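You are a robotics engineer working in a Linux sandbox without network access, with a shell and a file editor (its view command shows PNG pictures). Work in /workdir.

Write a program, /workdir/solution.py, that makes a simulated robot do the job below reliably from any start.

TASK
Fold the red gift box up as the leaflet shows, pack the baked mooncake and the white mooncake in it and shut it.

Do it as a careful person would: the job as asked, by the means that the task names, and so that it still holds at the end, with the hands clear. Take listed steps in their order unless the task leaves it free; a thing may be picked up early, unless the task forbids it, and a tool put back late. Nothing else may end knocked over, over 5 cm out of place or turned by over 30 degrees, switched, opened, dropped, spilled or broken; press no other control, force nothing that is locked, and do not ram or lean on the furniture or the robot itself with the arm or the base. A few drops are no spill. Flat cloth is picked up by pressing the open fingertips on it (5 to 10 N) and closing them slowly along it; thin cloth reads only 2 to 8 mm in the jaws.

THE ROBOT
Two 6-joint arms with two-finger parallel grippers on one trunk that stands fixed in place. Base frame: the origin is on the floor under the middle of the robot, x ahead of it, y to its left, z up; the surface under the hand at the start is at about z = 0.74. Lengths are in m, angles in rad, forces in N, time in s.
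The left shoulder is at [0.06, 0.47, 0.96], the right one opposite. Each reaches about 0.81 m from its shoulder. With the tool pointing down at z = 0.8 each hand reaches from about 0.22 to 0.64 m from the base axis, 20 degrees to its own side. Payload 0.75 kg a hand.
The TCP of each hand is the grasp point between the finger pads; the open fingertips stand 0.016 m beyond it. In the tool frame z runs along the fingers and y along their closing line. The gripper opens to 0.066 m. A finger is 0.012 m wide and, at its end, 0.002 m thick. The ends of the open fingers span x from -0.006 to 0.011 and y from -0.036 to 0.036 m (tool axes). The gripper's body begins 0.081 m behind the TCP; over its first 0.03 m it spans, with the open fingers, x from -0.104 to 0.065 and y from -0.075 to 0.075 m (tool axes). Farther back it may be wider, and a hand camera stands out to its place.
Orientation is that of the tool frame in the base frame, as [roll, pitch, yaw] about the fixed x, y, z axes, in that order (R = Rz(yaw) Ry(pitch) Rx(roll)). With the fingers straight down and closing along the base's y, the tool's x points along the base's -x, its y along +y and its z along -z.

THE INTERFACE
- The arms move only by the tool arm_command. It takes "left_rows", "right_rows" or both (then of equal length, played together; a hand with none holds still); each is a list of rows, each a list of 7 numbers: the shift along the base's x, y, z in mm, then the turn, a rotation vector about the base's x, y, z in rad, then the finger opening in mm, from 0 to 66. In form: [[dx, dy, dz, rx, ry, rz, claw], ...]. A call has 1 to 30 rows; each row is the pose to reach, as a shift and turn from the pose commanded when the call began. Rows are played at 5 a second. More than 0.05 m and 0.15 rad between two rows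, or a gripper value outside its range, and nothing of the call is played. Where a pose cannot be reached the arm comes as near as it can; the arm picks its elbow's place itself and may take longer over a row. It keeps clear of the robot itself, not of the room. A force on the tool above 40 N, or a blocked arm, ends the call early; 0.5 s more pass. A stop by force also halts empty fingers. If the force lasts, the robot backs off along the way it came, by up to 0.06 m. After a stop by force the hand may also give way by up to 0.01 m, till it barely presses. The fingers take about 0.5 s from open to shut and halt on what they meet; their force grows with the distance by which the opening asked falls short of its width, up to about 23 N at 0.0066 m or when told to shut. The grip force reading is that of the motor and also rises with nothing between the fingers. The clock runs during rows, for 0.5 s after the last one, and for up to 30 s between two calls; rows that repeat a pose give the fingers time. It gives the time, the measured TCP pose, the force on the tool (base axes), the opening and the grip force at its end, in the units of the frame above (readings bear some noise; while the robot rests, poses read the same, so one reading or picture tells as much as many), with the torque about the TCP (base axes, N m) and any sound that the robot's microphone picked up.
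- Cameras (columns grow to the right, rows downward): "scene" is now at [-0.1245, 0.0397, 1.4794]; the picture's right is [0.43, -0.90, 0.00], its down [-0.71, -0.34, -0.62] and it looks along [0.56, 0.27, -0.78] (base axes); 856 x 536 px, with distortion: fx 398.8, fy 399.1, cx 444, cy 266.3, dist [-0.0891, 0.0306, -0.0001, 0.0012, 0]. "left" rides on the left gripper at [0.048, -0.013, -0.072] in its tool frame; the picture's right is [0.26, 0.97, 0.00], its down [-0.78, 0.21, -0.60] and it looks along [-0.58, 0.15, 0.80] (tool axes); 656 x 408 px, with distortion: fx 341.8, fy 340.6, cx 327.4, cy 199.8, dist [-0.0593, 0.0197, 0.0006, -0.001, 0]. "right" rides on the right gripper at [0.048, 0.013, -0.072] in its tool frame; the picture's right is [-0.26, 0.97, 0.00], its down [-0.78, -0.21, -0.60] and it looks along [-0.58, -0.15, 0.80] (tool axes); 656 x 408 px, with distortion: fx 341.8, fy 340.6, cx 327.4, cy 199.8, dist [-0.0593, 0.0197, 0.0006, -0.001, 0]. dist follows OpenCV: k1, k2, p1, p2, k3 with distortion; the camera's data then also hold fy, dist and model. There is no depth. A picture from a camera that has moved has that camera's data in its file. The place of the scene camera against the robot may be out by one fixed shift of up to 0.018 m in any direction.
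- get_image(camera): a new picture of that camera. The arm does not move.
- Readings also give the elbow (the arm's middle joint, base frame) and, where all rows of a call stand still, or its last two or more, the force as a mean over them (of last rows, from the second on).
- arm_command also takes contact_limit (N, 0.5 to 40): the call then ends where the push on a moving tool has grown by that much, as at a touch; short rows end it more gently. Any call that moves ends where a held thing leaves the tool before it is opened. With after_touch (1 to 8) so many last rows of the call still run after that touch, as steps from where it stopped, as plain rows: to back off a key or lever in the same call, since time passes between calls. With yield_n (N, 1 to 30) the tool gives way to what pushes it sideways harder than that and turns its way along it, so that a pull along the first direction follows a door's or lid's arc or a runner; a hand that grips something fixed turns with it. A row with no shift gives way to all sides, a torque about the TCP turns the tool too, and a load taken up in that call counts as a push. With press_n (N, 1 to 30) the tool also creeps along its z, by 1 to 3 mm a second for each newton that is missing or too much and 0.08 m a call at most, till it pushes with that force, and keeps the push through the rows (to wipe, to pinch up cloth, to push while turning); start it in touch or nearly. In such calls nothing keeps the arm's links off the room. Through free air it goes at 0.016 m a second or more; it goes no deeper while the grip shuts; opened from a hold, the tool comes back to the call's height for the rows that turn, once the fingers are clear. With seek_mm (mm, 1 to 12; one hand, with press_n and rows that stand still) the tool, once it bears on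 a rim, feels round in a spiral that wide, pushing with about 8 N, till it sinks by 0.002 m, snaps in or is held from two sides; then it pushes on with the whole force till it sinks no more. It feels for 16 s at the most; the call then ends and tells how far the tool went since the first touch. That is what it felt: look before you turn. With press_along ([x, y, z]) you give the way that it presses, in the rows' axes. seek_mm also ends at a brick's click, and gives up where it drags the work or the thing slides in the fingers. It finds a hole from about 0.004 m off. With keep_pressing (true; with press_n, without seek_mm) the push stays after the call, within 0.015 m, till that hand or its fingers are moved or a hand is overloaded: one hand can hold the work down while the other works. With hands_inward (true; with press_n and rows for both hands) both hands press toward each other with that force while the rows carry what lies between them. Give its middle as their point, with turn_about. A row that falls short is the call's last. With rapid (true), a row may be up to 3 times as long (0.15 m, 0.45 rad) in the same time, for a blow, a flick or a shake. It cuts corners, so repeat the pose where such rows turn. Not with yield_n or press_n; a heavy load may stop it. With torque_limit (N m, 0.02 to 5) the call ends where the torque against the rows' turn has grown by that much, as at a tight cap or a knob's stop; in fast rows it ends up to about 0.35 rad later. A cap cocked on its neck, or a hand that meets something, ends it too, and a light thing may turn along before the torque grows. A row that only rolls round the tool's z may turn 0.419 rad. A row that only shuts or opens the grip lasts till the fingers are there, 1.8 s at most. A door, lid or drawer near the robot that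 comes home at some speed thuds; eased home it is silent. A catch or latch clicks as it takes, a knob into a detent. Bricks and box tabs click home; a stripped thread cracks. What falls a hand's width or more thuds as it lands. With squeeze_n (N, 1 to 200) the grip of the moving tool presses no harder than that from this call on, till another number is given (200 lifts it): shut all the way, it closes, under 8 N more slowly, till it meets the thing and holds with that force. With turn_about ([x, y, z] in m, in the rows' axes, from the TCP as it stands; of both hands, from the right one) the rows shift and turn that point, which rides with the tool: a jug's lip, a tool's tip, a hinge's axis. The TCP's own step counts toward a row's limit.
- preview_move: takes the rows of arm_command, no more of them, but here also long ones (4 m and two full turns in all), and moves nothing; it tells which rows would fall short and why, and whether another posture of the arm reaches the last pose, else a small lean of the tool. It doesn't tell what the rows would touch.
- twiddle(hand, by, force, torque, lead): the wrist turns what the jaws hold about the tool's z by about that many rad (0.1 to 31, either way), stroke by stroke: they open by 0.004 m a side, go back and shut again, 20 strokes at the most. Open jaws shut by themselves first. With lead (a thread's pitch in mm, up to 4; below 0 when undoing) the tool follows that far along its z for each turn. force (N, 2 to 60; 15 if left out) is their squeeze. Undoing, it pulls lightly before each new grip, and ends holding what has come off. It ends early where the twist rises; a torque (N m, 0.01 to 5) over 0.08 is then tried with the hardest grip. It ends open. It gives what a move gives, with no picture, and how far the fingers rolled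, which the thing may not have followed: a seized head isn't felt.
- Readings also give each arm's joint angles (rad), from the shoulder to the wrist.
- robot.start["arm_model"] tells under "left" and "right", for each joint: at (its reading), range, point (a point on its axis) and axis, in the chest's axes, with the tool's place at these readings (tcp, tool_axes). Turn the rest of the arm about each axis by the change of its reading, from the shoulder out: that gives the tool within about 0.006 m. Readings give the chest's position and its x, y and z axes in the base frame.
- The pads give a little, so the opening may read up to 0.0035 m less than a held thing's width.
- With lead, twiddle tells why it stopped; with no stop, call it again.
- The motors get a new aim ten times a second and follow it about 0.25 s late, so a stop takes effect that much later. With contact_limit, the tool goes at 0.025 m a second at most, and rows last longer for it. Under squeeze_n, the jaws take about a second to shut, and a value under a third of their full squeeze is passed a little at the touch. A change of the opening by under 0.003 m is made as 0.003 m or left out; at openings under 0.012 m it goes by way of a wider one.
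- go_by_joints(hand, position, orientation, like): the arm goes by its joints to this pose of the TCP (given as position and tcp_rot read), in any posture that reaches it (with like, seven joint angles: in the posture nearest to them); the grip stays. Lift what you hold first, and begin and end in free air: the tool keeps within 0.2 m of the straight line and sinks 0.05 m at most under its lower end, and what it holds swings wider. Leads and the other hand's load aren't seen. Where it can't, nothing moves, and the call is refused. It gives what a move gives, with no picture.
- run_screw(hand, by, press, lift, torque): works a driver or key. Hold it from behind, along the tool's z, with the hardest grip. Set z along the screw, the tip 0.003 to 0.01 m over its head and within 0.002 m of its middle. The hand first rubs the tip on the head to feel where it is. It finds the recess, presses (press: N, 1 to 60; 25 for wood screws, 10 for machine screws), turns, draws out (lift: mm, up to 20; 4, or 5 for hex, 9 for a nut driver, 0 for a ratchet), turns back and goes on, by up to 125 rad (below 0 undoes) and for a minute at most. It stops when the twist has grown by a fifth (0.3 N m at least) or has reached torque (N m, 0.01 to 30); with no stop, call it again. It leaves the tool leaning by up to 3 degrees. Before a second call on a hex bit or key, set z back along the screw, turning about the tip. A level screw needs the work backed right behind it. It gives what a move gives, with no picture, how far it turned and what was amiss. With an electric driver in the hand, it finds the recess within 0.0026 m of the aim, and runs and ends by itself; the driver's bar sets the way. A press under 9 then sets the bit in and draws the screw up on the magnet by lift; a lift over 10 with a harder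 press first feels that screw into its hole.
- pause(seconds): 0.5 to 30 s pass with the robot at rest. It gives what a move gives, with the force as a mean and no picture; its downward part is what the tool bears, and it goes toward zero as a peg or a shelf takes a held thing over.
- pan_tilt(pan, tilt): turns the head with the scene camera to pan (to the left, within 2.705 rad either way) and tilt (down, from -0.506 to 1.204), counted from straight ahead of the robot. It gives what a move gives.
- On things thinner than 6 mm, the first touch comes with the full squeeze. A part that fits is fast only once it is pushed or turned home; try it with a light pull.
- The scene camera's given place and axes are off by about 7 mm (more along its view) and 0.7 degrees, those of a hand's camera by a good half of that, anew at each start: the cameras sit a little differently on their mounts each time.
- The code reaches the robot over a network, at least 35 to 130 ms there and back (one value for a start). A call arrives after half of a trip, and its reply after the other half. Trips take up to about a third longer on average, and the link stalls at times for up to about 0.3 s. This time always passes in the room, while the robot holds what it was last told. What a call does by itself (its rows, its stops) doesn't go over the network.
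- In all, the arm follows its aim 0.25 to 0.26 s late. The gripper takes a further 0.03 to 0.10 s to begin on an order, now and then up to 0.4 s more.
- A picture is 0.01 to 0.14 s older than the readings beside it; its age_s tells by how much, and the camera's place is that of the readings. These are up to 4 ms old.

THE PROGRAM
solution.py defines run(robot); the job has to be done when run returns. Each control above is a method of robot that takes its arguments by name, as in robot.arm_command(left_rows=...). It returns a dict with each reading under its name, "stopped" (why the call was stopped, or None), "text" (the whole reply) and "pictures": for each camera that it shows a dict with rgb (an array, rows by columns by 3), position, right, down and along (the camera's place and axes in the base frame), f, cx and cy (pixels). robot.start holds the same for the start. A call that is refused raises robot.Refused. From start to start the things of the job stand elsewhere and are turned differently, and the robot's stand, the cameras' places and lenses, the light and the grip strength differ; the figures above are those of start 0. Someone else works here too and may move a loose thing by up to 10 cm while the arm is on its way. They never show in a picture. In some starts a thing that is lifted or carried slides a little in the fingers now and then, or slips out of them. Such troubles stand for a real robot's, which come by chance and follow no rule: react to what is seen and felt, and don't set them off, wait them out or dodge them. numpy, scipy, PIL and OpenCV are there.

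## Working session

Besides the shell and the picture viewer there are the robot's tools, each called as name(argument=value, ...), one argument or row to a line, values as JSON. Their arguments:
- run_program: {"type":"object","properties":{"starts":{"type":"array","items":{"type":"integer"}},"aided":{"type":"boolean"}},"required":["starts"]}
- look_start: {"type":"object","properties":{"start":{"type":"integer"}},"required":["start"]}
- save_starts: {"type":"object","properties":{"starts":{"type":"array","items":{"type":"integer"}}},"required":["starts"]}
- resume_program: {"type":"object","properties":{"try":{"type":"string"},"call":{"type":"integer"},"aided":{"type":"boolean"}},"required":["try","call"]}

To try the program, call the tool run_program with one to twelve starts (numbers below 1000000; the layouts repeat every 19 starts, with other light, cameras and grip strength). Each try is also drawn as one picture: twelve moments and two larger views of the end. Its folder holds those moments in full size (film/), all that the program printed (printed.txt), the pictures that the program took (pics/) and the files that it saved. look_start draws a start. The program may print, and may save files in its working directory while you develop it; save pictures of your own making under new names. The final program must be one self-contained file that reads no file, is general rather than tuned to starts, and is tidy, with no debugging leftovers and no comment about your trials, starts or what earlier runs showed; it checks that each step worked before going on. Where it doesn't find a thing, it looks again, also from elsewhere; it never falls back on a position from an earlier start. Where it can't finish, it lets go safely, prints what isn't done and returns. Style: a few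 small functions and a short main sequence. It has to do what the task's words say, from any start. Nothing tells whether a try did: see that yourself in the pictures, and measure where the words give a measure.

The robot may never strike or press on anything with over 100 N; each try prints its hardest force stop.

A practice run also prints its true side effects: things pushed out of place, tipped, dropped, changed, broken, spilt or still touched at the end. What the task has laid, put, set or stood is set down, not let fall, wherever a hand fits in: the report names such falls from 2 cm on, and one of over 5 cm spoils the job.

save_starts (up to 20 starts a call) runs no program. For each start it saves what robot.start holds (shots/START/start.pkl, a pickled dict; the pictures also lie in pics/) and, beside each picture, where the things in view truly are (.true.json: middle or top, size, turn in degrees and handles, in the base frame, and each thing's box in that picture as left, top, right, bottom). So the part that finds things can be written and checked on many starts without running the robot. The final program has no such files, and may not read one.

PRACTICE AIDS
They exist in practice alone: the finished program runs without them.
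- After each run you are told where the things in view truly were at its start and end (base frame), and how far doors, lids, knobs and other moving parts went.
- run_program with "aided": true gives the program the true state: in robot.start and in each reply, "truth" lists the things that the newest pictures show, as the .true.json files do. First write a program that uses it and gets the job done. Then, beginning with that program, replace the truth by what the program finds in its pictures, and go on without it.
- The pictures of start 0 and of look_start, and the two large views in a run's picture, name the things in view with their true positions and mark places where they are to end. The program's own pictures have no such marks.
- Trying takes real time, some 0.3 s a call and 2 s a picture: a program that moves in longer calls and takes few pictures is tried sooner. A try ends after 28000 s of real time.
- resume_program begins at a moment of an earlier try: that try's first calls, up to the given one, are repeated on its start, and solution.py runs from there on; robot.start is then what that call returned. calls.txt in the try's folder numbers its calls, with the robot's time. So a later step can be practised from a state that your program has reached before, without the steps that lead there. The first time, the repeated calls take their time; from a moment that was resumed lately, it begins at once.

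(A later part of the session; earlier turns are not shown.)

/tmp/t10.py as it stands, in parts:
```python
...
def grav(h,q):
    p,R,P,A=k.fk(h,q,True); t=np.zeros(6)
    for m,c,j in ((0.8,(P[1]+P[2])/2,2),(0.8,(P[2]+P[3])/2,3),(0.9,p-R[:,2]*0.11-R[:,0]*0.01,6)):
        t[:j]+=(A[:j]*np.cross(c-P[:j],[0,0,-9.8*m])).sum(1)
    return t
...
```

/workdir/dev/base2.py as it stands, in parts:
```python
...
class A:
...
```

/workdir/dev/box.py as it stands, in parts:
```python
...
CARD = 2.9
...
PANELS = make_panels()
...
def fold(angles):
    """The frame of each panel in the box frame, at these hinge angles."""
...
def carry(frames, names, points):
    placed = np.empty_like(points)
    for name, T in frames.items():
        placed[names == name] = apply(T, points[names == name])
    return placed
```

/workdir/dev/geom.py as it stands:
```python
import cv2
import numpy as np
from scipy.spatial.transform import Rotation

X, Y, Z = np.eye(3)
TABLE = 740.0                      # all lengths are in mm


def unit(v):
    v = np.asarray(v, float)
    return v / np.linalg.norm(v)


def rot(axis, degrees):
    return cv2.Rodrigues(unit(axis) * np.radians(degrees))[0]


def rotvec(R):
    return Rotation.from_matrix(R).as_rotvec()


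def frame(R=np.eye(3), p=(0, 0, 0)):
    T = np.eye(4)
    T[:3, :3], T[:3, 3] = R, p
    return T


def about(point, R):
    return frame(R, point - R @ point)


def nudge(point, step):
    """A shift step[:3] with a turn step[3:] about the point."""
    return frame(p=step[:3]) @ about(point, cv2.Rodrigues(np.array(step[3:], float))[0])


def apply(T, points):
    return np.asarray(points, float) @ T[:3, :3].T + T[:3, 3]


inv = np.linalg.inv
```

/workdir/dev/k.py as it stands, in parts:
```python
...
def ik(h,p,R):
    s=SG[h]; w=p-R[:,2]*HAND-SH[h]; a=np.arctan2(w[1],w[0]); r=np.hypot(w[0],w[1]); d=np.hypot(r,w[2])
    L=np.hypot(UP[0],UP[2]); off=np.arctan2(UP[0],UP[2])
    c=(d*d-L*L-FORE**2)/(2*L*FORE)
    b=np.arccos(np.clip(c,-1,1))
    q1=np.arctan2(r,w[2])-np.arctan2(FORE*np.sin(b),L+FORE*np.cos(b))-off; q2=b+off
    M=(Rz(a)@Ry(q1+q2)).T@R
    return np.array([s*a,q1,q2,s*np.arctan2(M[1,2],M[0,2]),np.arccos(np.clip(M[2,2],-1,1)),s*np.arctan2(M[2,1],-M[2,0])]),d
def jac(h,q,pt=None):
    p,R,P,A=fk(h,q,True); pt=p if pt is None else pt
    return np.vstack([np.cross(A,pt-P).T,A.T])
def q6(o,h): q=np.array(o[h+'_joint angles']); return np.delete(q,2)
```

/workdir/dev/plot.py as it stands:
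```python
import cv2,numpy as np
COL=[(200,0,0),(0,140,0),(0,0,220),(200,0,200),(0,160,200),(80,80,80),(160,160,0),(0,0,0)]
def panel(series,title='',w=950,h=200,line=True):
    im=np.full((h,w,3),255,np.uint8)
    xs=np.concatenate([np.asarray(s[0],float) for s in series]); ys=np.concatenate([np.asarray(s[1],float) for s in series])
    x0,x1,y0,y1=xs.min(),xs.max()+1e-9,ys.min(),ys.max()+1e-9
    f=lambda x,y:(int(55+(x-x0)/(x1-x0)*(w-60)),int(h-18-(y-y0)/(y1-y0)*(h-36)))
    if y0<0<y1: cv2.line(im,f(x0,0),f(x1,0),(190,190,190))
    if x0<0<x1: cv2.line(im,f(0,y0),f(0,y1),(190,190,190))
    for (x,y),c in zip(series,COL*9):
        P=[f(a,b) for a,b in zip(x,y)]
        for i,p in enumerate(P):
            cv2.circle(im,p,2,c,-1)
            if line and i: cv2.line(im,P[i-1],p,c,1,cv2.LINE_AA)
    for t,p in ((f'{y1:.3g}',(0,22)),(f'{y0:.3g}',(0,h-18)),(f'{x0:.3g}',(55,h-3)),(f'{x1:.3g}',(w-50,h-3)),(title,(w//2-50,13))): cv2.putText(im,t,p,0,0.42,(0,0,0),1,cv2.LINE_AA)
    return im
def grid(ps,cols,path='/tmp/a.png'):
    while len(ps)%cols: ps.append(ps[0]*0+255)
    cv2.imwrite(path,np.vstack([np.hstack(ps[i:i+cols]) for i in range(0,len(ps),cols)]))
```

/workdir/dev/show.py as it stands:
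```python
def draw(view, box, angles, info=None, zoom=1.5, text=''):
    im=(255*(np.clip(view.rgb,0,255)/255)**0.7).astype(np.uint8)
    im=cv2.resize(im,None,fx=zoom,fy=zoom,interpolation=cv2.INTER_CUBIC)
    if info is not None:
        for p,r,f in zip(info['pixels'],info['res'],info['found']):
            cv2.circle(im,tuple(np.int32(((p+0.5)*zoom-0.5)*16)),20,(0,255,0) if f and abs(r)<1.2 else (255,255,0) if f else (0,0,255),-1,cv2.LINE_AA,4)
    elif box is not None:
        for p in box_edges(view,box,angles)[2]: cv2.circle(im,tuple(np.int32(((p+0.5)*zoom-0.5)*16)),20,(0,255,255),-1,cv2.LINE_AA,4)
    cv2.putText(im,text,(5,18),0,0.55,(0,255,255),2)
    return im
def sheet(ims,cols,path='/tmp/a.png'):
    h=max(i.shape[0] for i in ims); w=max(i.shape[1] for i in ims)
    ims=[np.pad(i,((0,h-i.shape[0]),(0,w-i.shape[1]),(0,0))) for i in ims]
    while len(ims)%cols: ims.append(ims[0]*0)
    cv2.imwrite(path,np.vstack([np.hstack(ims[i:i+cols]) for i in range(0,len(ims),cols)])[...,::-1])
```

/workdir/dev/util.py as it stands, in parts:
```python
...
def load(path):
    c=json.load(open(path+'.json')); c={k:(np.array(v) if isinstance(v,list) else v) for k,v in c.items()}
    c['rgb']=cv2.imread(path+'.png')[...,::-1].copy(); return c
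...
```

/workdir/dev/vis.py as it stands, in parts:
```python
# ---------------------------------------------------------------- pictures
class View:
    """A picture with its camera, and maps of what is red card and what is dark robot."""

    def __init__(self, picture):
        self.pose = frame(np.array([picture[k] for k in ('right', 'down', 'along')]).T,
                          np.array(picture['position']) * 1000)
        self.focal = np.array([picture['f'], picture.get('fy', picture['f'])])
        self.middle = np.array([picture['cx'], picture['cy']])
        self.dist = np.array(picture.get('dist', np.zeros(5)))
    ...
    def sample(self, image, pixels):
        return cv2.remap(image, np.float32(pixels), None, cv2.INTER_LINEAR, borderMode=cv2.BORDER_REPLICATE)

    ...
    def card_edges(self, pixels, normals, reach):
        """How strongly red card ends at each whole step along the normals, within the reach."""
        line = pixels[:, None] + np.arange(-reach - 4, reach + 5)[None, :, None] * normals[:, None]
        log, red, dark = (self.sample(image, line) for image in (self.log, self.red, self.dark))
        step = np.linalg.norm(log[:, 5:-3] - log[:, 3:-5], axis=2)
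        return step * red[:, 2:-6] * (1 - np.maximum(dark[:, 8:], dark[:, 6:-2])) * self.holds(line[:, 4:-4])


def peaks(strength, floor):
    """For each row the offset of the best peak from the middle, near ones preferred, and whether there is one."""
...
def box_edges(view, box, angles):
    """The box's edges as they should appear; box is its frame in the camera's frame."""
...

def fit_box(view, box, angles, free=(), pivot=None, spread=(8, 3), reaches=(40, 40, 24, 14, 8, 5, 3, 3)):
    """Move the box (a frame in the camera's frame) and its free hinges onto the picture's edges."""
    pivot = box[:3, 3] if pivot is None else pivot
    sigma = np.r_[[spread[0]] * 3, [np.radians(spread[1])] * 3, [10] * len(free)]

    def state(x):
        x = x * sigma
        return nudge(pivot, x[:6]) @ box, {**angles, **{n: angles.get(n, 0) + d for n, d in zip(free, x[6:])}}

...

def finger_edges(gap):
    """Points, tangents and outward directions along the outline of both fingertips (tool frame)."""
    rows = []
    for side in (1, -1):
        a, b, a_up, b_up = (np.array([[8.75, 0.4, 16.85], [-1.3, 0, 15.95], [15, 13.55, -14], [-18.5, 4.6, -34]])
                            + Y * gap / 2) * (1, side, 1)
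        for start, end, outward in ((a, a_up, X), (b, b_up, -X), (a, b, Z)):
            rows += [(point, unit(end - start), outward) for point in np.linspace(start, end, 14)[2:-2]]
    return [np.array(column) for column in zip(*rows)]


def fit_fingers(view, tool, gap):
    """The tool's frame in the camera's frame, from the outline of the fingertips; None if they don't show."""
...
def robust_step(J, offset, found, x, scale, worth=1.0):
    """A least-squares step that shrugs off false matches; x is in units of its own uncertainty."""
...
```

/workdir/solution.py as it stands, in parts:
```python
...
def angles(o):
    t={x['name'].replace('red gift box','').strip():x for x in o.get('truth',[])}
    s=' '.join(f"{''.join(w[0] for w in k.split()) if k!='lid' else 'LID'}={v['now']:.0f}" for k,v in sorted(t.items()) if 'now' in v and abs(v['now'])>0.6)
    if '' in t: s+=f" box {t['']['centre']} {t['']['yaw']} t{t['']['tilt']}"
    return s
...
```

```bash
cd /workdir; cat > /tmp/t12.py <<'E'
exec(open('/tmp/t10.py').read().split("L=pickle")[0])
L=pickle.load(open(sys.argv[1]+'/log.pkl','rb')); ps=[]
for h in ('left','right'):
    qc=np.array([k.ik(h,*T[h])[0] for T,n,o in L]); qr=np.array([k.q6(o,h) for T,n,o in L])
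    J=np.array([k.jac(h,q) for q in qr]); G=np.array([grav(h,q) for q in qr]); W=np.array([o[h+'_wrist_force']+o[h+'_ft_torque'] for T,n,o in L])
    tau=np.einsum('nij,ni->nj',J,W); e=(qr-qc)*1000-G*[0,2.6,2.6,11,7,0]
    for j in range(6):
        c=np.polyfit(tau[:,j],e[:,j],1); print(h,j,'mrad/Nm',c,'corr',np.corrcoef(tau[:,j],e[:,j])[0,1].round(2),'tau sd',tau[:,j].std().round(2),tau[:,j].mean().round(2),'res',np.std(e[:,j]-np.polyval(c,tau[:,j])).round(1))
        ps.append(panel([(e[:,j],tau[:,j])],f'{h}{j}',w=320,h=250,line=False))
grid(ps,6); print(L[5][2]['text'])
E
python3 /tmp/t12.py runs/014_start15
```

```text
left 0 mrad/Nm [6.85 0.27] corr 0.51 tau sd 0.45 -0.01 res 5.2
left 1 mrad/Nm [ 4.54 -0.26] corr 0.28 tau sd 0.57 0.26 res 8.8
left 2 mrad/Nm [ 5.4  -0.88] corr 0.89 tau sd 1.54 0.11 res 4.2
left 3 mrad/Nm [-6.54 -0.83] corr -0.23 tau sd 0.22 -0.03 res 6.0
left 4 mrad/Nm [-1.78  0.24] corr -0.3 tau sd 0.81 -0.02 res 4.6
left 5 mrad/Nm [79.13 -0.52] corr 0.48 tau sd 0.05 -0.0 res 7.4
right 0 mrad/Nm [ 5.01 -0.19] corr 0.42 tau sd 0.34 -0.03 res 3.6
right 1 mrad/Nm [ 2.57 -0.01] corr 0.13 tau sd 0.52 0.22 res 9.9
right 2 mrad/Nm [ 4.94 -1.38] corr 0.9 tau sd 1.58 0.09 res 3.8
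right 3 mrad/Nm [-1.95  0.54] corr -0.05 tau sd 0.14 -0.01 res 5.0
right 4 mrad/Nm [-1.24  0.71] corr -0.25 tau sd 0.92 -0.02 res 4.4
right 5 mrad/Nm [53.14 -1.81] corr 0.4 tau sd 0.05 -0.0 res 6.3
time_s: 9.7
left_position: [0.3611, 0.2698, 0.843]
left_tcp_rot: [-2.477, 0.347, -3.115]
left_wrist_force: [1.8, 0.1, 2.8]
left_mean force: [1.2, -0.1, 2.25]
left_ft_torque: [0.08, 0.04, 0.07]
left_finger_gap: 0.0661
left_gripper_force: 0.0
left_joint angles: [0.311, 0.147, 0.0, 2.456, 1.593, 0.517, -1.232]
left_elbow: [0.1581, 0.4389, 1.2482]
right_position: [0.4361, -0.1747, 0.8546]
right_tcp_rot: [3.136, -0.098, -3.004]
right_wrist_force: [-6.0, -4.9, 0.3]
right_mean force: [-6.26, -4.52, 0.66]
right_ft_torque: [-0.02, -0.01, -0.02]
right_finger_gap: 0.0661
right_gripper_force: 0.0
right_joint angles: [0.644, 0.606, 0.0, 1.375, 0.056, 1.246, 0.485]
right_elbow: [0.236, -0.338, 1.1731]
left joints allow a turn about the tool's z of: [1.745, -4.189]
right joints allow a turn about the tool's z of: [2.443, -3.491]
chest position: [0.0, -0.0, 0.9599]
chest axes: [[1.0, 0.0, 0.0], [0.0, 1.0, 0.0], [0.0, 0.0, 1.0]]
head pan, tilt: [-0.279, 0.892]
```

```bash
cd /workdir; cat > /tmp/t12.py <<'E'
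exec(open('/tmp/t10.py').read().split("L=pickle")[0])
L=pickle.load(open(sys.argv[1]+'/log.pkl','rb')); ps=[]
for h in ('left','right'):
    qc=np.array([k.ik(h,*T[h])[0] for T,n,o in L]); qr=np.array([k.q6(o,h) for T,n,o in L])
    J=np.array([k.jac(h,q) for q in qr]); G=np.array([grav(h,q) for q in qr]); W=np.array([o[h+'_wrist_force']+o[h+'_ft_torque'] for T,n,o in L])
    e=(qr-qc)-G*[0,2.6e-3,2.6e-3,11e-3,7e-3,0]
    for name,lam in (('full',0),('l.1',0.1),('l.3',0.3),('l1',1),('force',100)):
        def pred(x):
            out=[]
            for j,ee in zip(J,e):
                tau=ee*x; A=j.T; 
                out.append(np.linalg.solve(A.T@A+np.diag([1e-6]*3+[lam**2]*3),A.T@tau))
            return np.array(out)
        s=least_squares(lambda x:(pred(x)-W)[:,:3].ravel(),[100.]*6); print(h,name,s.x,(pred(s.x)-W).std(0),W.std(0))
E
python3 /tmp/t12.py runs/014_start15
```

```text
left full [ 33.91  90.26  73.47  -8.41 -15.19   5.17] [1.37 1.12 0.77 0.39 0.6  0.29] [3.91 2.87 1.75 0.05 0.07 0.06]
left l.1 [ 34.18  90.01  74.88  -6.81 -14.23   5.32] [1.38 1.12 0.78 0.37 0.59 0.29] [3.91 2.87 1.75 0.05 0.07 0.06]
left l.3 [35.36 89.28 83.24  8.6  -2.99  6.2 ] [1.43 1.13 0.84 0.32 0.52 0.28] [3.91 2.87 1.75 0.05 0.07 0.06]
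left l1 [ 37.36  81.36 131.81 124.46  95.85  74.13] [1.5  1.16 1.08 0.28 0.31 0.24] [3.91 2.87 1.75 0.05 0.07 0.06]
left force [    46.21     69.03    165.22    224.06     80.24 255844.53] [1.67 1.39 1.25 0.06 0.11 0.18] [3.91 2.87 1.75 0.05 0.07 0.06]
right full [ 31.25  87.54  70.3    0.27 -32.92   2.24] [1.28 1.12 0.73 0.51 0.64 0.18] [3.84 3.27 1.47 0.05 0.05 0.05]
right l.1 [ 31.84  87.61  71.9    2.54 -32.34   2.08] [1.28 1.12 0.73 0.5  0.63 0.18] [3.84 3.27 1.47 0.05 0.05 0.05]
right l.3 [ 34.62  87.76  82.72  28.92 -24.33   2.64] [1.32 1.15 0.74 0.46 0.57 0.17] [3.84 3.27 1.47 0.05 0.05 0.05]
right l1 [ 38.97  77.97 148.54  73.79  91.26  47.52] [1.42 1.23 0.98 0.27 0.33 0.13] [3.84 3.27 1.47 0.05 0.05 0.05]
right force [    43.93     61.6     212.7     128.56    121.49 205525.02] [1.58 1.37 1.14 0.06 0.07 0.12] [3.84 3.27 1.47 0.05 0.05 0.05]
```

```bash
cd /workdir; cat > dev/arm.py <<'E'

# ---------------------------------------------------------------- the arms
SHOULDER = {'left': np.array([60., 470, 960]), 'right': np.array([60., -470, 960])}
UPPER, FOREARM, HAND = np.array([59.55, 0, 300]), 300.0, 199.8
PLAY = np.array([4.8, 10.4, 7.8, 2, 2, 4]) / 1000          # rad that friction holds each joint back
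SAG = np.array([0, 2.6, 2.65, 11, 7, 0]) / 1000            # rad that it gives for each N m
DOWN = np.diag([-1., 1, -1])


def spin(axis, angle):
    return cv2.Rodrigues(axis * angle)[0]


def chain(side, q):
    """The tool's frame, and a point on each joint's axis and that axis."""
    waist = spin(Z, q[0])
    upper = waist @ spin(Y, q[1])
    fore = upper @ spin(Y, q[2])
    rolled = fore @ spin(Z, q[3])
    tool = rolled @ spin(Y, q[4]) @ spin(Z, q[5])
    shoulder = SHOULDER[side]
    elbow = shoulder + upper @ UPPER
    wrist = elbow + fore[:, 2] * FOREARM
    return (frame(tool, wrist + tool[:, 2] * HAND), np.array([shoulder, shoulder, elbow, wrist, wrist, wrist]),
            np.array([Z, waist[:, 1], waist[:, 1], fore[:, 2], rolled[:, 1], tool[:, 2]]))


def joints(side, T):
    """The joint angles that put the tool there."""
    x, y, z = T[:3, 3] - T[:3, 2] * HAND - SHOULDER[side]
    upper, offset, out = np.linalg.norm(UPPER), np.arctan2(UPPER[0], UPPER[2]), np.hypot(x, y)
    bend = np.arccos(np.clip((out ** 2 + z ** 2 - upper ** 2 - FOREARM ** 2) / (2 * upper * FOREARM), -1, 1))
    q = [np.arctan2(y, x), np.arctan2(out, z) - np.arctan2(FOREARM * np.sin(bend), upper + FOREARM * np.cos(bend))
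         - offset, bend + offset]
    M = (spin(Z, q[0]) @ spin(Y, q[1] + q[2])).T @ T[:3, :3]
    return np.array(q + [np.arctan2(M[1, 2], M[0, 2]), np.arccos(np.clip(M[2, 2], -1, 1)), np.arctan2(M[2, 1], -M[2, 0])])


def droop(side, q):
    """How far the arm's own weight turns each joint."""
    tool, points, axes = chain(side, q)
    torque = np.zeros(6)
    for mass, place, count in ((0.8, points[1:3].mean(0), 2), (0.8, points[2:4].mean(0), 3),
                               (0.9, apply(tool, (-10, 0, -110)), 6)):
        torque[:count] += (axes * np.cross(place - points, -0.0098 * mass * Z)).sum(1)[:count]
    return SAG * torque


def between(A, B, share):
    return frame(cv2.Rodrigues(rotvec(B[:3, :3] @ A[:3, :3].T) * share)[0] @ A[:3, :3],
                 A[:3, 3] + (B[:3, 3] - A[:3, 3]) * share)


def apart(A, B):
    """Distance and angle (degrees) between two frames."""
    return np.linalg.norm(A[:3, 3] - B[:3, 3]), np.degrees(np.linalg.norm(rotvec(A[:3, :3] @ B[:3, :3].T)))


def wrapped(angle):
    return (angle + np.pi) % (2 * np.pi) - np.pi


class Arm:
    """One arm, driven in true poses: its errors of reading, its sag and its friction are allowed for."""
    MIDDLE = np.array([400, 150, TABLE])

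    def __init__(self, robot, side):
        self.robot, self.side = robot, side
        self.error = np.zeros(12)          # of the six joints; shift and turn of the whole arm
        self.mount = None                  # the tool in the camera's frame
        self.take(robot.start)
        self.command, self.aim, self.gap = self.read, self.read, round(self.opening)
        self.lead, self.trim = np.zeros(6), np.zeros(3)

    def take(self, reply):
        self.read = frame(Rotation.from_euler('xyz', reply[self.side + '_tcp_rot']).as_matrix(),
                          np.array(reply[self.side + '_position']) * 1000)
        self.opening = reply[self.side + '_finger_gap'] * 1000
        self.reply = reply

    def pose(self, error=None):
        error = self.error if error is None else error
        return nudge(self.MIDDLE, error[6:]) @ chain(self.side, joints(self.side, self.read) + error[:6])[0]

    def motors(self, T):
        return joints(self.side, inv(nudge(self.MIDDLE, self.error[6:])) @ T) - self.error[:6]

    def anchor(self, T):
        """Go there by the joints, which also makes the commanded pose known."""
        q = self.motors(T)
        self.command, self.aim, self.lead = chain(self.side, q - droop(self.side, q))[0], T, np.zeros(6)
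        self.take(self.robot.go_by_joints(
            hand=self.side, position=(self.command[:3, 3] / 1000).tolist(),
            orientation=Rotation.from_matrix(self.command[:3, :3]).as_euler('xyz').tolist()))

    def rows(self, steps):
        """Rows for these (pose, opening) steps, which become the arm's aim."""
        start, before, rows = self.command, self.motors(self.aim), []
        for self.aim, self.gap in steps:
            q = self.motors(frame(p=self.trim) @ self.aim)
            self.lead = np.clip(self.lead + 10 * wrapped(self.motors(self.aim) - before), -PLAY, PLAY)
            before = self.motors(self.aim)
            self.command = chain(self.side, q + self.lead - droop(self.side, q))[0]
            rows.append([*map(float, self.command[:3, 3] - start[:3, 3]),
                         *map(float, rotvec(self.command[:3, :3] @ start[:3, :3].T)), float(np.clip(self.gap, 0, 66))])
        return rows

    def steps(self, path, pace):
        """The (pose, opening) waypoints cut into steps of at most pace mm."""
        steps, (A, a) = [], (self.aim, self.gap)
        for B, b in path:
            b = a if b is None else b
            distance, angle = apart(A, B)
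            count = int(max(distance / pace, angle / min(6, pace * 0.8), abs(b - a) / pace / 2)) + 1
            steps += [(between(A, B, i / count), a + (b - a) * i / count) for i in range(1, count + 1)]
            A, a = B, b
        return steps

    def follow(self, path, pace=8, **options):
        steps = self.steps(path, pace)
        for i in range(0, len(steps), 30):
            self.take(self.robot.arm_command(**{self.side + '_rows': self.rows(steps[i:i + 30])}, **options))
            if self.reply['stopped']:
                self.command, self.aim, self.lead = self.read, self.pose(), np.zeros(6)
                return False
        return True

    def go(self, T=None, gap=None, pace=25, **options):
        return self.follow([(self.aim if T is None else T, gap)], pace, **options)

    def settle(self, within=0.7):
        """In free air: take out what is left between the aim and the pose."""
        for _ in range(4):
            aim, miss = self.aim, self.aim[:3, 3] - self.pose()[:3, 3]
            if np.linalg.norm(miss) < within:
                break
            self.trim = np.clip(self.trim + 0.4 * miss, -6, 6)
            self.aim = self.pose()
            self.go(aim)
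E
python3 - <<'E'
s=open('/workdir/dev/vis.py').read()
a=s.index('def fit_box'); b=s.index('def finger_edges')
s=s[:a]+'''def fit_box(view, box, spread, angles, free, reaches):
    """Move the box (a frame in the camera's frame) and its free hinges onto the picture's edges.

    spread is the covariance of its shift and turn about the fingertips, free the uncertainty of each
    free hinge. Gives that shift and turn, their covariance, the angles, and the share of edges found."""
    scale = scipy.linalg.block_diag(np.linalg.cholesky(spread), np.diag(list(free.values())))

    def state(x):
        x = scale @ x
        return nudge(PIVOT, x[:6]) @ box, {**angles, **{n: angles.get(n, 0) + d for n, d in zip(free, x[6:])}}

    def project(x):
        T, bends = state(x)
        return view.pixels(apply(T, carry(fold(bends), names, points)))

    x = np.zeros(len(scale))
    for reach in reaches:
        names, points, pixels, normals = box_edges(view, *state(x))
        if len(names) < 10:
            return None
        offset, found = peaks(view.card_edges(pixels, normals, reach), 0.08)
        J = np.stack([((project(x + 0.01 * e) - pixels) * normals).sum(1) / 0.01 for e in np.eye(len(x))], 1)
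        step, H = robust_step(J, offset, found, x, max(reach / 6, 0.6), 0.15)
        x += step
    good = found & (abs(offset - J @ step) < 1.5)
    clear = view.sample(view.dark, pixels[:, None] + np.array([-4, 0, 4])[:, None] * normals[:, None]).max(1) < 0.1
    return SimpleNamespace(step=(scale @ x)[:6], spread=(scale @ inv(H) @ scale.T)[:6, :6], angles=state(x)[1],
                           count=good.sum(), share=good.sum() / max(clear.sum(), 1), box=state(x)[0],
                           info=dict(pixels=pixels, res=offset - J @ step, found=found, names=names))


'''+s[b:]
s=s.replace("class View:","PIVOT = np.array([0, 0, 100.0])            # near the fingertips, in a hand camera's frame\n\n\nclass View:")
open('/workdir/dev/vis.py','w').write(s)
s=open('/workdir/dev/geom.py').read()
s=s.replace("import cv2\nimport numpy as np\n","from types import SimpleNamespace\n\nimport cv2\nimport numpy as np\nimport scipy.linalg\n")
open('/workdir/dev/geom.py','w').write(s)
E
cat > dev/world.py <<'E'

# ---------------------------------------------------------------- what is known
class World:
    """The arms and the box, with one joint estimate of the arms' errors and the box's place."""
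    ARM_SPREAD = np.r_[np.radians([0.8, 0.8, 0.8, 2.5, 3, 4]), 7, 7, 7, np.radians([0.4, 0.4, 0.4])]
    JITTER = np.r_[[0.45] * 3, [0.002] * 3]

    def __init__(self, robot):
        self.robot = robot
        self.left, self.right = Arm(robot, 'left'), Arm(robot, 'right')
        self.state = np.zeros(27)
        self.left.error, self.right.error, self.place = self.state[:12], self.state[12:24], self.state[24:]
        self.spread = np.diag(np.r_[self.ARM_SPREAD, self.ARM_SPREAD, 0, 0, 0] ** 2)
        self.angles = {name: 0.0 for name in PANELS}

    def box(self, place=None):
        x, y, yaw = self.place if place is None else place
        return frame(spin(Z, yaw), (x, y, TABLE))

    def loosen(self, shift, turn):
        """The box may have moved by about so many mm and degrees."""
        self.spread[24:, 24:] += np.diag([shift, shift, np.radians(turn)]) ** 2

    def view(self, arm):
        view = View(self.robot.get_image(camera=arm.side)['pictures'][arm.side])
        if arm.mount is None:
            arm.mount = fit_fingers(view, inv(view.pose) @ arm.read, arm.opening)
        return view

    def look(self, arm, free=None, view=None):
        """Update the estimate from a picture of the box by this hand's camera. False if it doesn't fit."""
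        view = view or self.view(arm)
        if arm.mount is None:
            return False
        part = slice(0, 12) if arm is self.left else slice(12, 24)

        def seen(state):
            return arm.mount @ inv(arm.pose(state[part])) @ self.box(state[24:])

        box, G = seen(self.state), np.zeros((6, 27))
        for i in range(27):
            change = seen(self.state + 1e-4 * np.eye(27)[i]) @ inv(box)
            G[:, i] = np.r_[apply(change, PIVOT) - PIVOT, rotvec(change[:3, :3])] / 1e-4
        spread = G @ self.spread @ G.T + np.diag(self.JITTER ** 2)
        wide = np.sqrt(np.trace(spread[:3, :3])) > 6
        fit = fit_box(view, box, spread, self.angles, free or {}, (40, 40) * int(wide) + (24, 14, 8, 5, 3, 3))
        DEBUG(self, arm, view, box, fit)
        if fit is None or fit.count < 40 or fit.share < 0.5:
            return False
        gain = self.spread @ G.T @ inv(spread)
        self.state += gain @ fit.step
        self.spread -= gain @ (spread - fit.spread) @ gain.T
        self.angles = fit.angles
        aim_shift = None
        return True
E
cat > dev/dbg.py <<'E'
import pickle
np.set_printoptions(precision=1,suppress=True,linewidth=200)
NAMES={'front wall':'front','wall top':'top','inner wall':'inner','back wall':'back','lid':'lid','lid flap':'flap'}
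for a_,b_ in (('right','+'),('left','-')):
    NAMES.update({a_+' side':'side'+b_,a_+' front ear':'fear'+b_,a_+' back ear':'bear'+b_,a_+' lid wing':'wing'+b_})
def truth(o):
    t={x['name'].replace('red gift box','').strip():x for x in o.get('truth') or []}
    return {NAMES[k]:v['now'] for k,v in t.items() if 'now' in v and k in NAMES}, t.get('')
def tstr(o):
    a,b=truth(o)
    return ' '.join(f'{k}={v:.0f}' for k,v in sorted(a.items()) if abs(v)>0.7)+(f" box {np.array(b['centre'])*1000} {b['yaw']} t{b['tilt']}" if b else '')
NPIC=[0]
def DEBUG(w,arm,view,box,fit):
    NPIC[0]+=1
    if fit is None: print('look',NPIC[0],'none'); return
    print('look',NPIC[0],arm.side[0],'n',fit.count,'share %.2f'%fit.share,'step',fit.step[:3],np.degrees(fit.step[3:]),' '.join(f'{k}={v:.0f}' for k,v in sorted(fit.angles.items()) if abs(v)>0.7))
    cv2.imwrite(f'look{NPIC[0]:03d}.jpg',draw(view,fit.box,fit.angles,fit.info,1,str(NPIC[0]))[...,::-1])
def tip(side,gap): return np.array([3.7,side*gap/2,16.3])
def rep(w,arm,tag='',s=1):
    B=inv(w.box()); T=B@arm.pose(); A=B@arm.aim
    print(tag,arm.side[0],'tips',apply(T,tip(s,arm.opening)),apply(T,tip(-s,arm.opening)),'err',T[:3,3]-A[:3,3],'gap %.1f/%.1f'%(arm.opening,arm.gap),'g',arm.reply[arm.side+'_gripper_force'],'F',np.array(arm.reply[arm.side+'_wrist_force']),arm.reply['stopped'] or '','|',tstr(arm.reply))
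def save(w,name='w.pkl'):
    pickle.dump((w.state,w.spread,w.angles,[{k:v for k,v in a.__dict__.items() if k not in('robot','reply','error')} for a in (w.left,w.right)]),open(name,'wb'))
def start_from_truth(robot):
    w=World(robot); b=truth(robot.start)[1]
    w.place[:]=b['centre'][0]*1000,b['centre'][1]*1000,np.radians(b['yaw']); w.loosen(3,1)
    return w
E
cat > dev/mk.sh <<'E'
#!/bin/bash
# mk.sh file... : geom box vis arm world show dbg + files
cd /workdir/dev; cat geom.py box.py vis.py arm.py world.py show.py dbg.py "$@" > ../solution.py
E
chmod +x dev/mk.sh
cat > dev/e7.py <<'E'
def calib(w,arm):
    c=w.box()[:3,3]; s=1 if arm.side=='left' else -1
    first=True
    for dx,dy,dz,rx,ry,rz in ((-20,0,170,0,0,0),(-50,-40,120,-25,0,70),(-30,60,110,-10,-15,70),(0,60,130,-25,10,-60),(-60,-30,100,0,-10,-70),(-60,20,90,-30,-15,0)):
        T=frame(rot(X,rx)@rot(Y,ry)@rot(Z,rz)@DOWN,c+(dx,dy,dz))
        if first: arm.anchor(T); first=False
        else: arm.go(T)
        w.look(arm); arm.aim=arm.pose()
    print(np.degrees(arm.error[:6]),arm.error[6:9],w.place[:2],np.degrees(w.place[2]))
def pinch(w,u,r_in,tilt,gap,z=CARD,along=0,s=1):
    """finger -s tip at distance r_in along u; finger +s outward; tilt lifts the outer tip"""
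    u=np.array(u,float); v=np.cross(Z,u)
    y=s*u; R=rot(np.cross(u,Z),tilt)@np.array([np.cross(y,-Z),y,-Z]).T
    return w.box()@frame(R,u*r_in+v*along+Z*z-R@tip(-s,gap))
def run(robot):
    w=start_from_truth(robot); a=w.left
    w.right.anchor(frame(DOWN,(300,-300,950)))
    calib(w,a)
    u=(-1,0,0); s=1
    t0=-np.degrees((CARD-0.8)/66)
    a.go(pinch(w,u,70,t0,66,60,s=s)); w.look(a)
    a.go(pinch(w,u,70,t0,66,12,s=s),pace=10); w.look(a); a.go(pinch(w,u,70,t0,66,8,s=s)); a.settle(); rep(w,a,'hover')
    for z in (4,2,0,-2): a.go(pinch(w,u,70,t0,66,z,s=s),pace=3); rep(w,a,f'z{z}')
    a.go(pinch(w,u,70,t0,60,-2,s=s),60,pace=3); rep(w,a,'close'); w.loosen(2,1); w.look(a)
    save(w)
    for t in (3,8,15,25,35,42):
        th=np.radians(t/0.82); g=np.hypot(11.5+50.5*np.cos(th),50.5*np.sin(th))-2
        a.go(pinch(w,u,70,t,g,-2,s=s),g,pace=3); rep(w,a,f't{t}')
    robot.get_image(camera='left');robot.get_image(camera='scene')
    a.go(pinch(w,u,70,42,66,-2,s=s),66,pace=3); rep(w,a,'open')
    a.go(pinch(w,u,50,42,66,20,s=s),66,pace=3); rep(w,a,'away')
    a.go(pinch(w,u,50,0,66,70,s=s),66); rep(w,a,'away')
    print(tstr(robot.pause(seconds=10)))
E
dev/mk.sh e7.py; python3 -c "
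exec(open('solution.py').read())
T=frame(rot(X,-20)@rot(Z,50)@DOWN,(400,200,800)); q=joints('left',T); print(apart(chain('left',q)[0],T),q,droop('left',q)*1000)"
```

```text
(np.float64(5.684341886080802e-14), np.float64(6.663534237559192e-15)) [-0.5  0.5  1.9 -0.5  0.7 -1. ] [ 0.  17.3  7.5  1.1  0.6 -0. ]
```

run_program(
  starts=[15],
  aided=true,
)

```text
start 15: the program ran to its end; ended at 57 s after 40 calls; force stops 0; side effects: none; picture: runs/015_start15/film.png
truly, at the start (base frame, m): red gift box middle [0.422, 0.168, 0.741], turned -74.0 degrees; baked mooncake middle [0.483, -0.116, 0.755], turned 177.0 degrees; red gift box inside top [0.423, 0.168, 0.743], turned -74.0 degrees; white mooncake middle [0.385, -0.075, 0.755], turned 59.0 degrees; red gift box right front ear middle [0.377, 0.043, 0.741], turned to -0.0 degrees (shut 90.0, open 0.0); red gift box left side middle [0.391, 0.271, 0.741], turned to -0.0 degrees (shut 90.0, open 0.0); red gift box left front ear middle [0.317, 0.249, 0.741], turned to -0.0 degrees (shut 90.0, open 0.0); red gift box left back ear middle [0.465, 0.292, 0.741], turned to 0.0 degrees (shut 90.0, open 0.0); red gift box right side middle [0.452, 0.065, 0.741], turned to -0.0 degrees (shut 90.0, open 0.0); red gift box front wall middle [0.347, 0.146, 0.741], turned to -0.0 degrees (shut 90.0, open 0.0); red gift box back wall middle [0.496, 0.19, 0.741], turned to -0.0 degrees (shut 90.0, open 0.0); red gift box wall top middle [0.32, 0.138, 0.741], turned to -0.0 degrees (shut 90.0, open 0.0); red gift box left lid wing middle [0.54, 0.301, 0.741], turned to 0.0 degrees (shut 90.0, open 0.0); red gift box inner wall middle [0.292, 0.13, 0.741], turned to -0.0 degrees (shut 90.0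, open 0.0); red gift box right back ear middle [0.525, 0.087, 0.741], turned to 0.0 degrees (shut 90.0, open 0.0); red gift box lid middle [0.565, 0.21, 0.741], turned to -0.0 degrees (shut 90.0, open 0.0)
truly, at the end (base frame, m): red gift box middle [0.426, 0.166, 0.741], turned -73.0 degrees; baked mooncake middle [0.483, -0.116, 0.755], turned 177.0 degrees; red gift box inside top [0.428, 0.166, 0.743], turned -73.0 degrees; white mooncake middle [0.385, -0.075, 0.755], turned 59.0 degrees; red gift box left side middle [0.395, 0.269, 0.742], turned to 0.1 degrees (shut 90.0, open 0.0); red gift box left back ear middle [0.469, 0.291, 0.742], turned to 0.1 degrees (shut 90.0, open 0.0); red gift box left front ear middle [0.321, 0.246, 0.742], turned to 0.0 degrees (shut 90.0, open 0.0); red gift box back wall middle [0.5, 0.188, 0.742], turned to 0.0 degrees (shut 90.0, open 0.0); red gift box front wall middle [0.352, 0.144, 0.742], turned to 0.0 degrees (shut 90.0, open 0.0); red gift box wall top middle [0.325, 0.135, 0.742], turned to -0.0 degrees (shut 90.0, open 0.0); red gift box left lid wing middle [0.544, 0.3, 0.742], turned to 0.0 degrees (shut 90.0, open 0.0); red gift box inner wall middle [0.297, 0.127, 0.742], turned to -0.0 degrees (shut 90.0, open 0.0); red gift box lid middle [0.569, 0.209, 0.742], turned to -0.0 degrees (shut 90.0, open 0.0); red gift box right side middle [0.457, 0.063, 0.742], turned to 0.0 degrees (shut 90.0, open 0.0); red gift box right back ear middle [0.531, 0.086, 0.742], turned to 0.0 degrees (shut 90.0, open 0.0); red gift box right front ear middle [0.383, 0.041, 0.742], turned to -0.0 degrees (shut 90.0, open 0.0)
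truly, parts that move: red gift box right front ear turns from 90 (shut) to 0 (open) degrees: -0 at the start, -0 to -0 on the way, -0 at the end; red gift box left side turns from 90 (shut) to 0 (open) degrees: -0 at the start, -0 to 11.5 on the way, 0.1 at the end; red gift box left front ear turns from 90 (shut) to 0 (open) degrees: -0 at the start, -0 to -0 on the way, 0 at the end; red gift box left back ear turns from 90 (shut) to 0 (open) degrees: 0 at the start, 0 to 0.1 on the way, 0.1 at the end; red gift box right side turns from 90 (shut) to 0 (open) degrees: -0 at the start, -0 to -0 on the way, 0 at the end; red gift box front wall turns from 90 (shut) to 0 (open) degrees: -0 at the start, -0 to 0.1 on the way, 0 at the end; red gift box back wall turns from 90 (shut) to 0 (open) degrees: -0 at the start, -0 to 0.1 on the way, 0 at the end; red gift box wall top turns from 90 (shut) to 0 (open) degrees: -0 at the start, -0 to -0 on the way, -0 at the end
7 -0.5] [12.7 -1.6 -0.3] [419.7 168.3] -73.59892178403828
look 7 l n 167 share 0.95 step [-0.  -0.1  0.4] [-0.1 -0.  -0.1] 
look 8 l n 138 share 0.99 step [-0.2  0.4  0.4] [-0.1 -0.  -0. ] 
hover l tips [-136.8   -0.1    6.4] [-70.7  -0.3   8.4] err [-0.7 -0.2  0.5] gap 66.1/66.0 g 0.0 F [ 4.4 -2.7 -3.6]  |  box [422. 168. 741.] -74.0 t0
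z4 l tips [-136.6   -0.6    1.6] [-70.5  -1.    3.6] err [-0.5 -0.8 -0.4] gap 66.1/66.0 g 0.0 F [-0.3  0.1  2.4]  |  box [422. 168. 741.] -74.0 t0
z2 l tips [-136.8   -0.4    0.7] [-70.8  -0.6   2.7] err [-0.8 -0.5  0.7] gap 66.1/66.0 g 0.0 F [-0.6  1.2  3.1]  |  box [422. 168. 741.] -74.0 t0
z0 l tips [-136.5   -0.2    0.4] [-70.7  -0.5   2.5] err [-0.6 -0.3  2.5] gap 65.8/66.0 g 0.0 F [-1.5  1.2  5.6]  |  box [422. 168. 741.] -74.0 t0
z-2 l tips [-136.3   -0.1    0.3] [-70.8  -0.3   2.4] err [-0.5 -0.2  4.4] gap 65.5/66.0 g 0.2 F [-3.9  1.9 12.7]  |  box [422. 168. 741.] -74.0 t0
close l tips [-130.9    0.7    0.2] [-70.1   0.7   2.5] err [-0.6  0.6  4.3] gap 60.9/60.0 g 3.1 F [-6.8  5.8 12.6]  |  box [423. 167. 741.] -73.0 t0
look 9 l n 113 share 0.98 step [-1.1  1.3  1.6] [ 0.   0.1 -0.2] 
t3 l tips [-129.6   -0.3    5.4] [-69.1  -0.2   2.6] err [ 0.5 -0.3  4.5] gap 60.6/60.0 g 3.2 F [-5.8  5.4  9.9]  | side-=6 box [425. 166. 741.] -73.0 t0
t8 l tips [-127.8    0.6   10.8] [-68.    0.7   3. ] err [1.5 0.6 4.8] gap 60.3/59.9 g 1.5 F [-6.5  5.3  8.9]  | side-=12 box [426. 166. 741.] -73.0 t0
t15 l tips [-125.     0.9   18.2] [-67.4   1.2   3.3] err [2.4 0.9 5.1] gap 59.4/59.5 g 0.2 F [-3.5  4.4  7.4]  |  box [427. 165. 741.] -73.0 t0
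t25 l tips [-121.2    1.4   28.4] [-67.3   1.7   3.9] err [2.2 1.4 5.9] gap 59.2/58.7 g 0.2 F [-4.7  5.1  8.3]  |  box [427. 165. 741.] -73.0 t0
t35 l tips [-115.5    1.6   37.6] [-67.    1.9   4.2] err [2.2 1.6 6.5] gap 58.9/57.5 g 0.1 F [-4.1  4.9  8.6]  |  box [427. 165. 741.] -73.0 t0
t42 l tips [-109.7    1.5   41. ] [-68.    1.8   4.5] err [2.  1.4 6.1] gap 55.4/56.4 g 0.2 F [-4.5  4.8  7.9]  |  box [426. 166. 741.] -73.0 t0
open l tips [-116.8    1.6   48.1] [-67.9   1.8   4.7] err [2.1 1.5 6.5] gap 65.3/66.0 g 0.1 F [ 4.3 -4.6  3.2]  |  box [426. 166. 741.] -73.0 t0
away l tips [-99.   -0.9  66.3] [-50.2  -0.6  22.2] err [-0.  -0.8  2.2] gap 65.8/66.0 g 0.0 F [-5.6  6.9  0.8]  |  box [426. 166. 741.] -73.0 t0
away l tips [-115.8    0.    70.9] [-50.    0.2  70.6] err [0.1 0.1 0.7] gap 65.8/66.0 g 0.0 F [ 5.1 -3.8 -1. ]  |  box [426. 166. 741.] -73.0 t0
 box [426. 166. 741.] -73.0 t0
```

```bash
cd /workdir; python3 - <<'E'
s=open('dev/e7.py').read()
s=s[:s.index("    for z in (4,2")]+'''    a.go(pinch(w,u,70,t0,66,-3,s=s),pace=3); rep(w,a,'down')
    a.go(pinch(w,u,70,t0,62,-3,s=s),40,pace=8,squeeze_n=2.5); rep(w,a,'close')
    for t in (15,30,42):
        th=np.radians(t/0.82); g=np.hypot(11.5+50.5*np.cos(th),50.5*np.sin(th))-2
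        a.go(pinch(w,u,70,t,g,-3,s=s),40,pace=6); rep(w,a,f't{t}')
    robot.get_image(camera='left');robot.get_image(camera='scene')
    a.go(pinch(w,u,70,42,66,-2,s=s),66,pace=3); rep(w,a,'open')
    a.go(pinch(w,u,50,42,66,20,s=s),66,pace=3); rep(w,a,'away')
    a.go(pinch(w,u,50,0,66,70,s=s),66); rep(w,a,'away')
    print(tstr(robot.pause(seconds=10)))
'''
open('dev/e7.py','w').write(s)
E
dev/mk.sh e7.py
```

```text
(no output)
```

run_program(
  starts=[15],
  aided=true,
)

```text
start 15: the program ran to its end; ended at 49 s after 30 calls; force stops 0; side effects: none; picture: runs/016_start15/film.png
truly, at the start (base frame, m): red gift box middle [0.422, 0.168, 0.741], turned -74.0 degrees; baked mooncake middle [0.483, -0.116, 0.755], turned 177.0 degrees; red gift box inside top [0.423, 0.168, 0.743], turned -74.0 degrees; white mooncake middle [0.385, -0.075, 0.755], turned 59.0 degrees; red gift box right front ear middle [0.377, 0.043, 0.741], turned to -0.0 degrees (shut 90.0, open 0.0); red gift box left side middle [0.391, 0.271, 0.741], turned to -0.0 degrees (shut 90.0, open 0.0); red gift box left front ear middle [0.317, 0.249, 0.741], turned to -0.0 degrees (shut 90.0, open 0.0); red gift box left back ear middle [0.465, 0.292, 0.741], turned to 0.0 degrees (shut 90.0, open 0.0); red gift box right side middle [0.452, 0.065, 0.741], turned to -0.0 degrees (shut 90.0, open 0.0); red gift box front wall middle [0.347, 0.146, 0.741], turned to -0.0 degrees (shut 90.0, open 0.0); red gift box back wall middle [0.496, 0.19, 0.741], turned to -0.0 degrees (shut 90.0, open 0.0); red gift box wall top middle [0.32, 0.138, 0.741], turned to -0.0 degrees (shut 90.0, open 0.0); red gift box left lid wing middle [0.54, 0.301, 0.741], turned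 to 0.0 degrees (shut 90.0, open 0.0); red gift box inner wall middle [0.292, 0.13, 0.741], turned to -0.0 degrees (shut 90.0, open 0.0); red gift box right back ear middle [0.525, 0.087, 0.741], turned to 0.0 degrees (shut 90.0, open 0.0); red gift box lid middle [0.565, 0.21, 0.741], turned to -0.0 degrees (shut 90.0, open 0.0)
truly, at the end (base frame, m): red gift box middle [0.424, 0.167, 0.741], turned -73.0 degrees; baked mooncake middle [0.483, -0.116, 0.755], turned 177.0 degrees; red gift box inside top [0.426, 0.168, 0.743], turned -73.0 degrees; white mooncake middle [0.385, -0.075, 0.755], turned 59.0 degrees; red gift box left side middle [0.393, 0.27, 0.742], turned to 0.8 degrees (shut 90.0, open 0.0); red gift box left back ear middle [0.466, 0.292, 0.742], turned to 0.1 degrees (shut 90.0, open 0.0); red gift box left front ear middle [0.319, 0.247, 0.742], turned to 0.0 degrees (shut 90.0, open 0.0); red gift box back wall middle [0.498, 0.19, 0.742], turned to 0.0 degrees (shut 90.0, open 0.0); red gift box front wall middle [0.35, 0.145, 0.742], turned to 0.0 degrees (shut 90.0, open 0.0); red gift box wall top middle [0.322, 0.137, 0.742], turned to -0.0 degrees (shut 90.0, open 0.0); red gift box left lid wing middle [0.542, 0.302, 0.742], turned to 0.1 degrees (shut 90.0, open 0.0); red gift box inner wall middle [0.295, 0.128, 0.742], turned to -0.0 degrees (shut 90.0, open 0.0); red gift box lid middle [0.567, 0.21, 0.742], turned to -0.0 degrees (shut 90.0, open 0.0); red gift box right side middle [0.455, 0.065, 0.742], turned to 0.2 degrees (shut 90.0, open 0.0); red gift box right back ear middle [0.528, 0.087, 0.742], turned to 0.1 degrees (shut 90.0, open 0.0); red gift box right front ear middle [0.381, 0.042, 0.742], turned to 0.0 degrees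 (shut 90.0, open 0.0)
truly, parts that move: red gift box right front ear turns from 90 (shut) to 0 (open) degrees: -0 at the start, -0 to -0 on the way, 0 at the end; red gift box left side turns from 90 (shut) to 0 (open) degrees: -0 at the start, -0 to 0.8 on the way, 0.8 at the end; red gift box left front ear turns from 90 (shut) to 0 (open) degrees: -0 at the start, -0 to -0 on the way, 0 at the end; red gift box left back ear turns from 90 (shut) to 0 (open) degrees: 0 at the start, 0 to 0.1 on the way, 0.1 at the end; red gift box right side turns from 90 (shut) to 0 (open) degrees: -0 at the start, -0 to 0.2 on the way, 0.2 at the end; red gift box front wall turns from 90 (shut) to 0 (open) degrees: -0 at the start, -0 to -0 on the way, 0 at the end; red gift box back wall turns from 90 (shut) to 0 (open) degrees: -0 at the start, -0 to 0.1 on the way, 0 at the end; red gift box wall top turns from 90 (shut) to 0 (open) degrees: -0 at the start, -0 to -0 on the way, -0 at the end
look 1 l n 346 share 1.01 step [-8.  -4.2 -2.8] [-3.4 -2.5 -0.5] 
look 2 l n 266 share 0.97 step [-0.8  0.3 -0.7] [-0.2 -0.2 -0.2] 
look 3 l n 221 share 0.95 step [-0.2  0.6 -0.4] [ 0. -0. -0.] 
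look 4 l n 279 share 1.00 step [ 1.  -0.  -0.5] [-0.1  0.1 -0.1] 
look 5 l n 176 share 1.02 step [-0.4  0.3  0.1] [0.  0.1 0.1] 
look 6 l n 310 share 0.98 step [ 0.2 -0.3 -0.4] [0.  0.1 0.2] 
[ 0.5 -0.5  0.5 -1.4  3.8 -0.6] [12.5 -1.2 -1.4] [419.7 168.2] -73.59152876111426
look 7 l n 168 share 0.96 step [ 0.1 -0.2  0.4] [-0.1 -0.  -0.1] 
look 8 l n 136 share 0.99 step [-0.2  0.3  0.7] [-0.  -0.  -0.1] 
hover l tips [-136.     0.6    5.4] [-69.9   0.4   7.5] err [ 0.   0.5 -0.5] gap 66.1/66.0 g 0.0 F [ 3.  -2.9 -3.5]  |  box [422. 168. 741.] -74.0 t0
down l tips [-135.1    0.9    0.1] [-69.7   0.7   2.5] err [0.5 0.8 5.4] gap 65.5/66.0 g 0.1 F [-6.1  3.5 13.4]  |  box [422. 168. 741.] -74.0 t0
close l tips [-130.2    1.5    0.3] [-69.4   1.4   2.6] err [1.1 1.3 5.5] gap 60.9/40.0 g 9.1 F [-5.1  5.1 10.4]  |  box [423. 167. 741.] -74.0 t0
t15 l tips [-119.3    2.8   15.8] [-70.6   2.7   3.3] err [3.7 2.6 4.9] gap 50.2/40.0 g 0.4 F [-2.2  1.9  5.8]  |  box [423. 169. 741.] -73.0 t0
t30 l tips [-111.3    1.6   24.7] [-75.4   1.6   4.4] err [1.7 1.5 3.1] gap 41.2/40.0 g 0.0 F [-3.6  4.2  4.2]  |  box [421. 173. 741.] -74.0 t0
t42 l tips [-106.3    1.8   32.1] [-75.5   1.9   4.8] err [-0.   1.8  2.7] gap 41.2/40.0 g 0.2 F [-4.3  4.3  4.6]  |  box [420. 173. 741.] -74.0 t0
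open l tips [-118.8    3.    48.3] [-70.6   3.2   4.7] err [-0.1  3.   6.4] gap 65.0/66.0 g 0.0 F [ 4.2 -3.5  3.6]  | side-=1 box [423. 169. 741.] -73.0 t0
away l tips [-101.2    0.    65. ] [-52.3   0.2  20.9] err [-2.2  0.1  0.9] gap 65.8/66.0 g 0.0 F [-6.4  5.9  2. ]  | side-=1 box [424. 167. 741.] -73.0 t0
away l tips [-116.3    1.    70.6] [-50.5   1.   70.3] err [-0.4  0.9  0.5] gap 65.8/66.0 g 0.1 F [ 4.5 -4.2 -2.1]  | side-=1 box [424. 167. 741.] -73.0 t0
side-=1 box [424. 167. 741.] -73.0 t0
```

```bash
cd /workdir; python3 - <<'E'
s=open('dev/e7.py').read()
s=s[:s.index("    a.go(pinch(w,u,70,t0,66,-3")]+'''    a.go(pinch(w,u,70,t0,66,-2,s=s),pace=3); rep(w,a,'down')
    for t,g in ((t0,60),(4,60),(10,57),(18,54),(30,54),(42,51)):
        a.go(pinch(w,u,70,t,g,-2,s=s),g,pace=6); rep(w,a,f't{t}')
    robot.get_image(camera='left');robot.get_image(camera='scene')
    a.go(pinch(w,u,70,42,66,-2,s=s),66,pace=3); rep(w,a,'open')
    a.go(pinch(w,u,50,42,66,20,s=s),66,pace=3); rep(w,a,'away')
    a.go(pinch(w,u,50,0,66,70,s=s),66); rep(w,a,'away')
    print(tstr(robot.pause(seconds=10)))
'''
open('dev/e7.py','w').write(s)
E
dev/mk.sh e7.py
```

```text
(no output)
```

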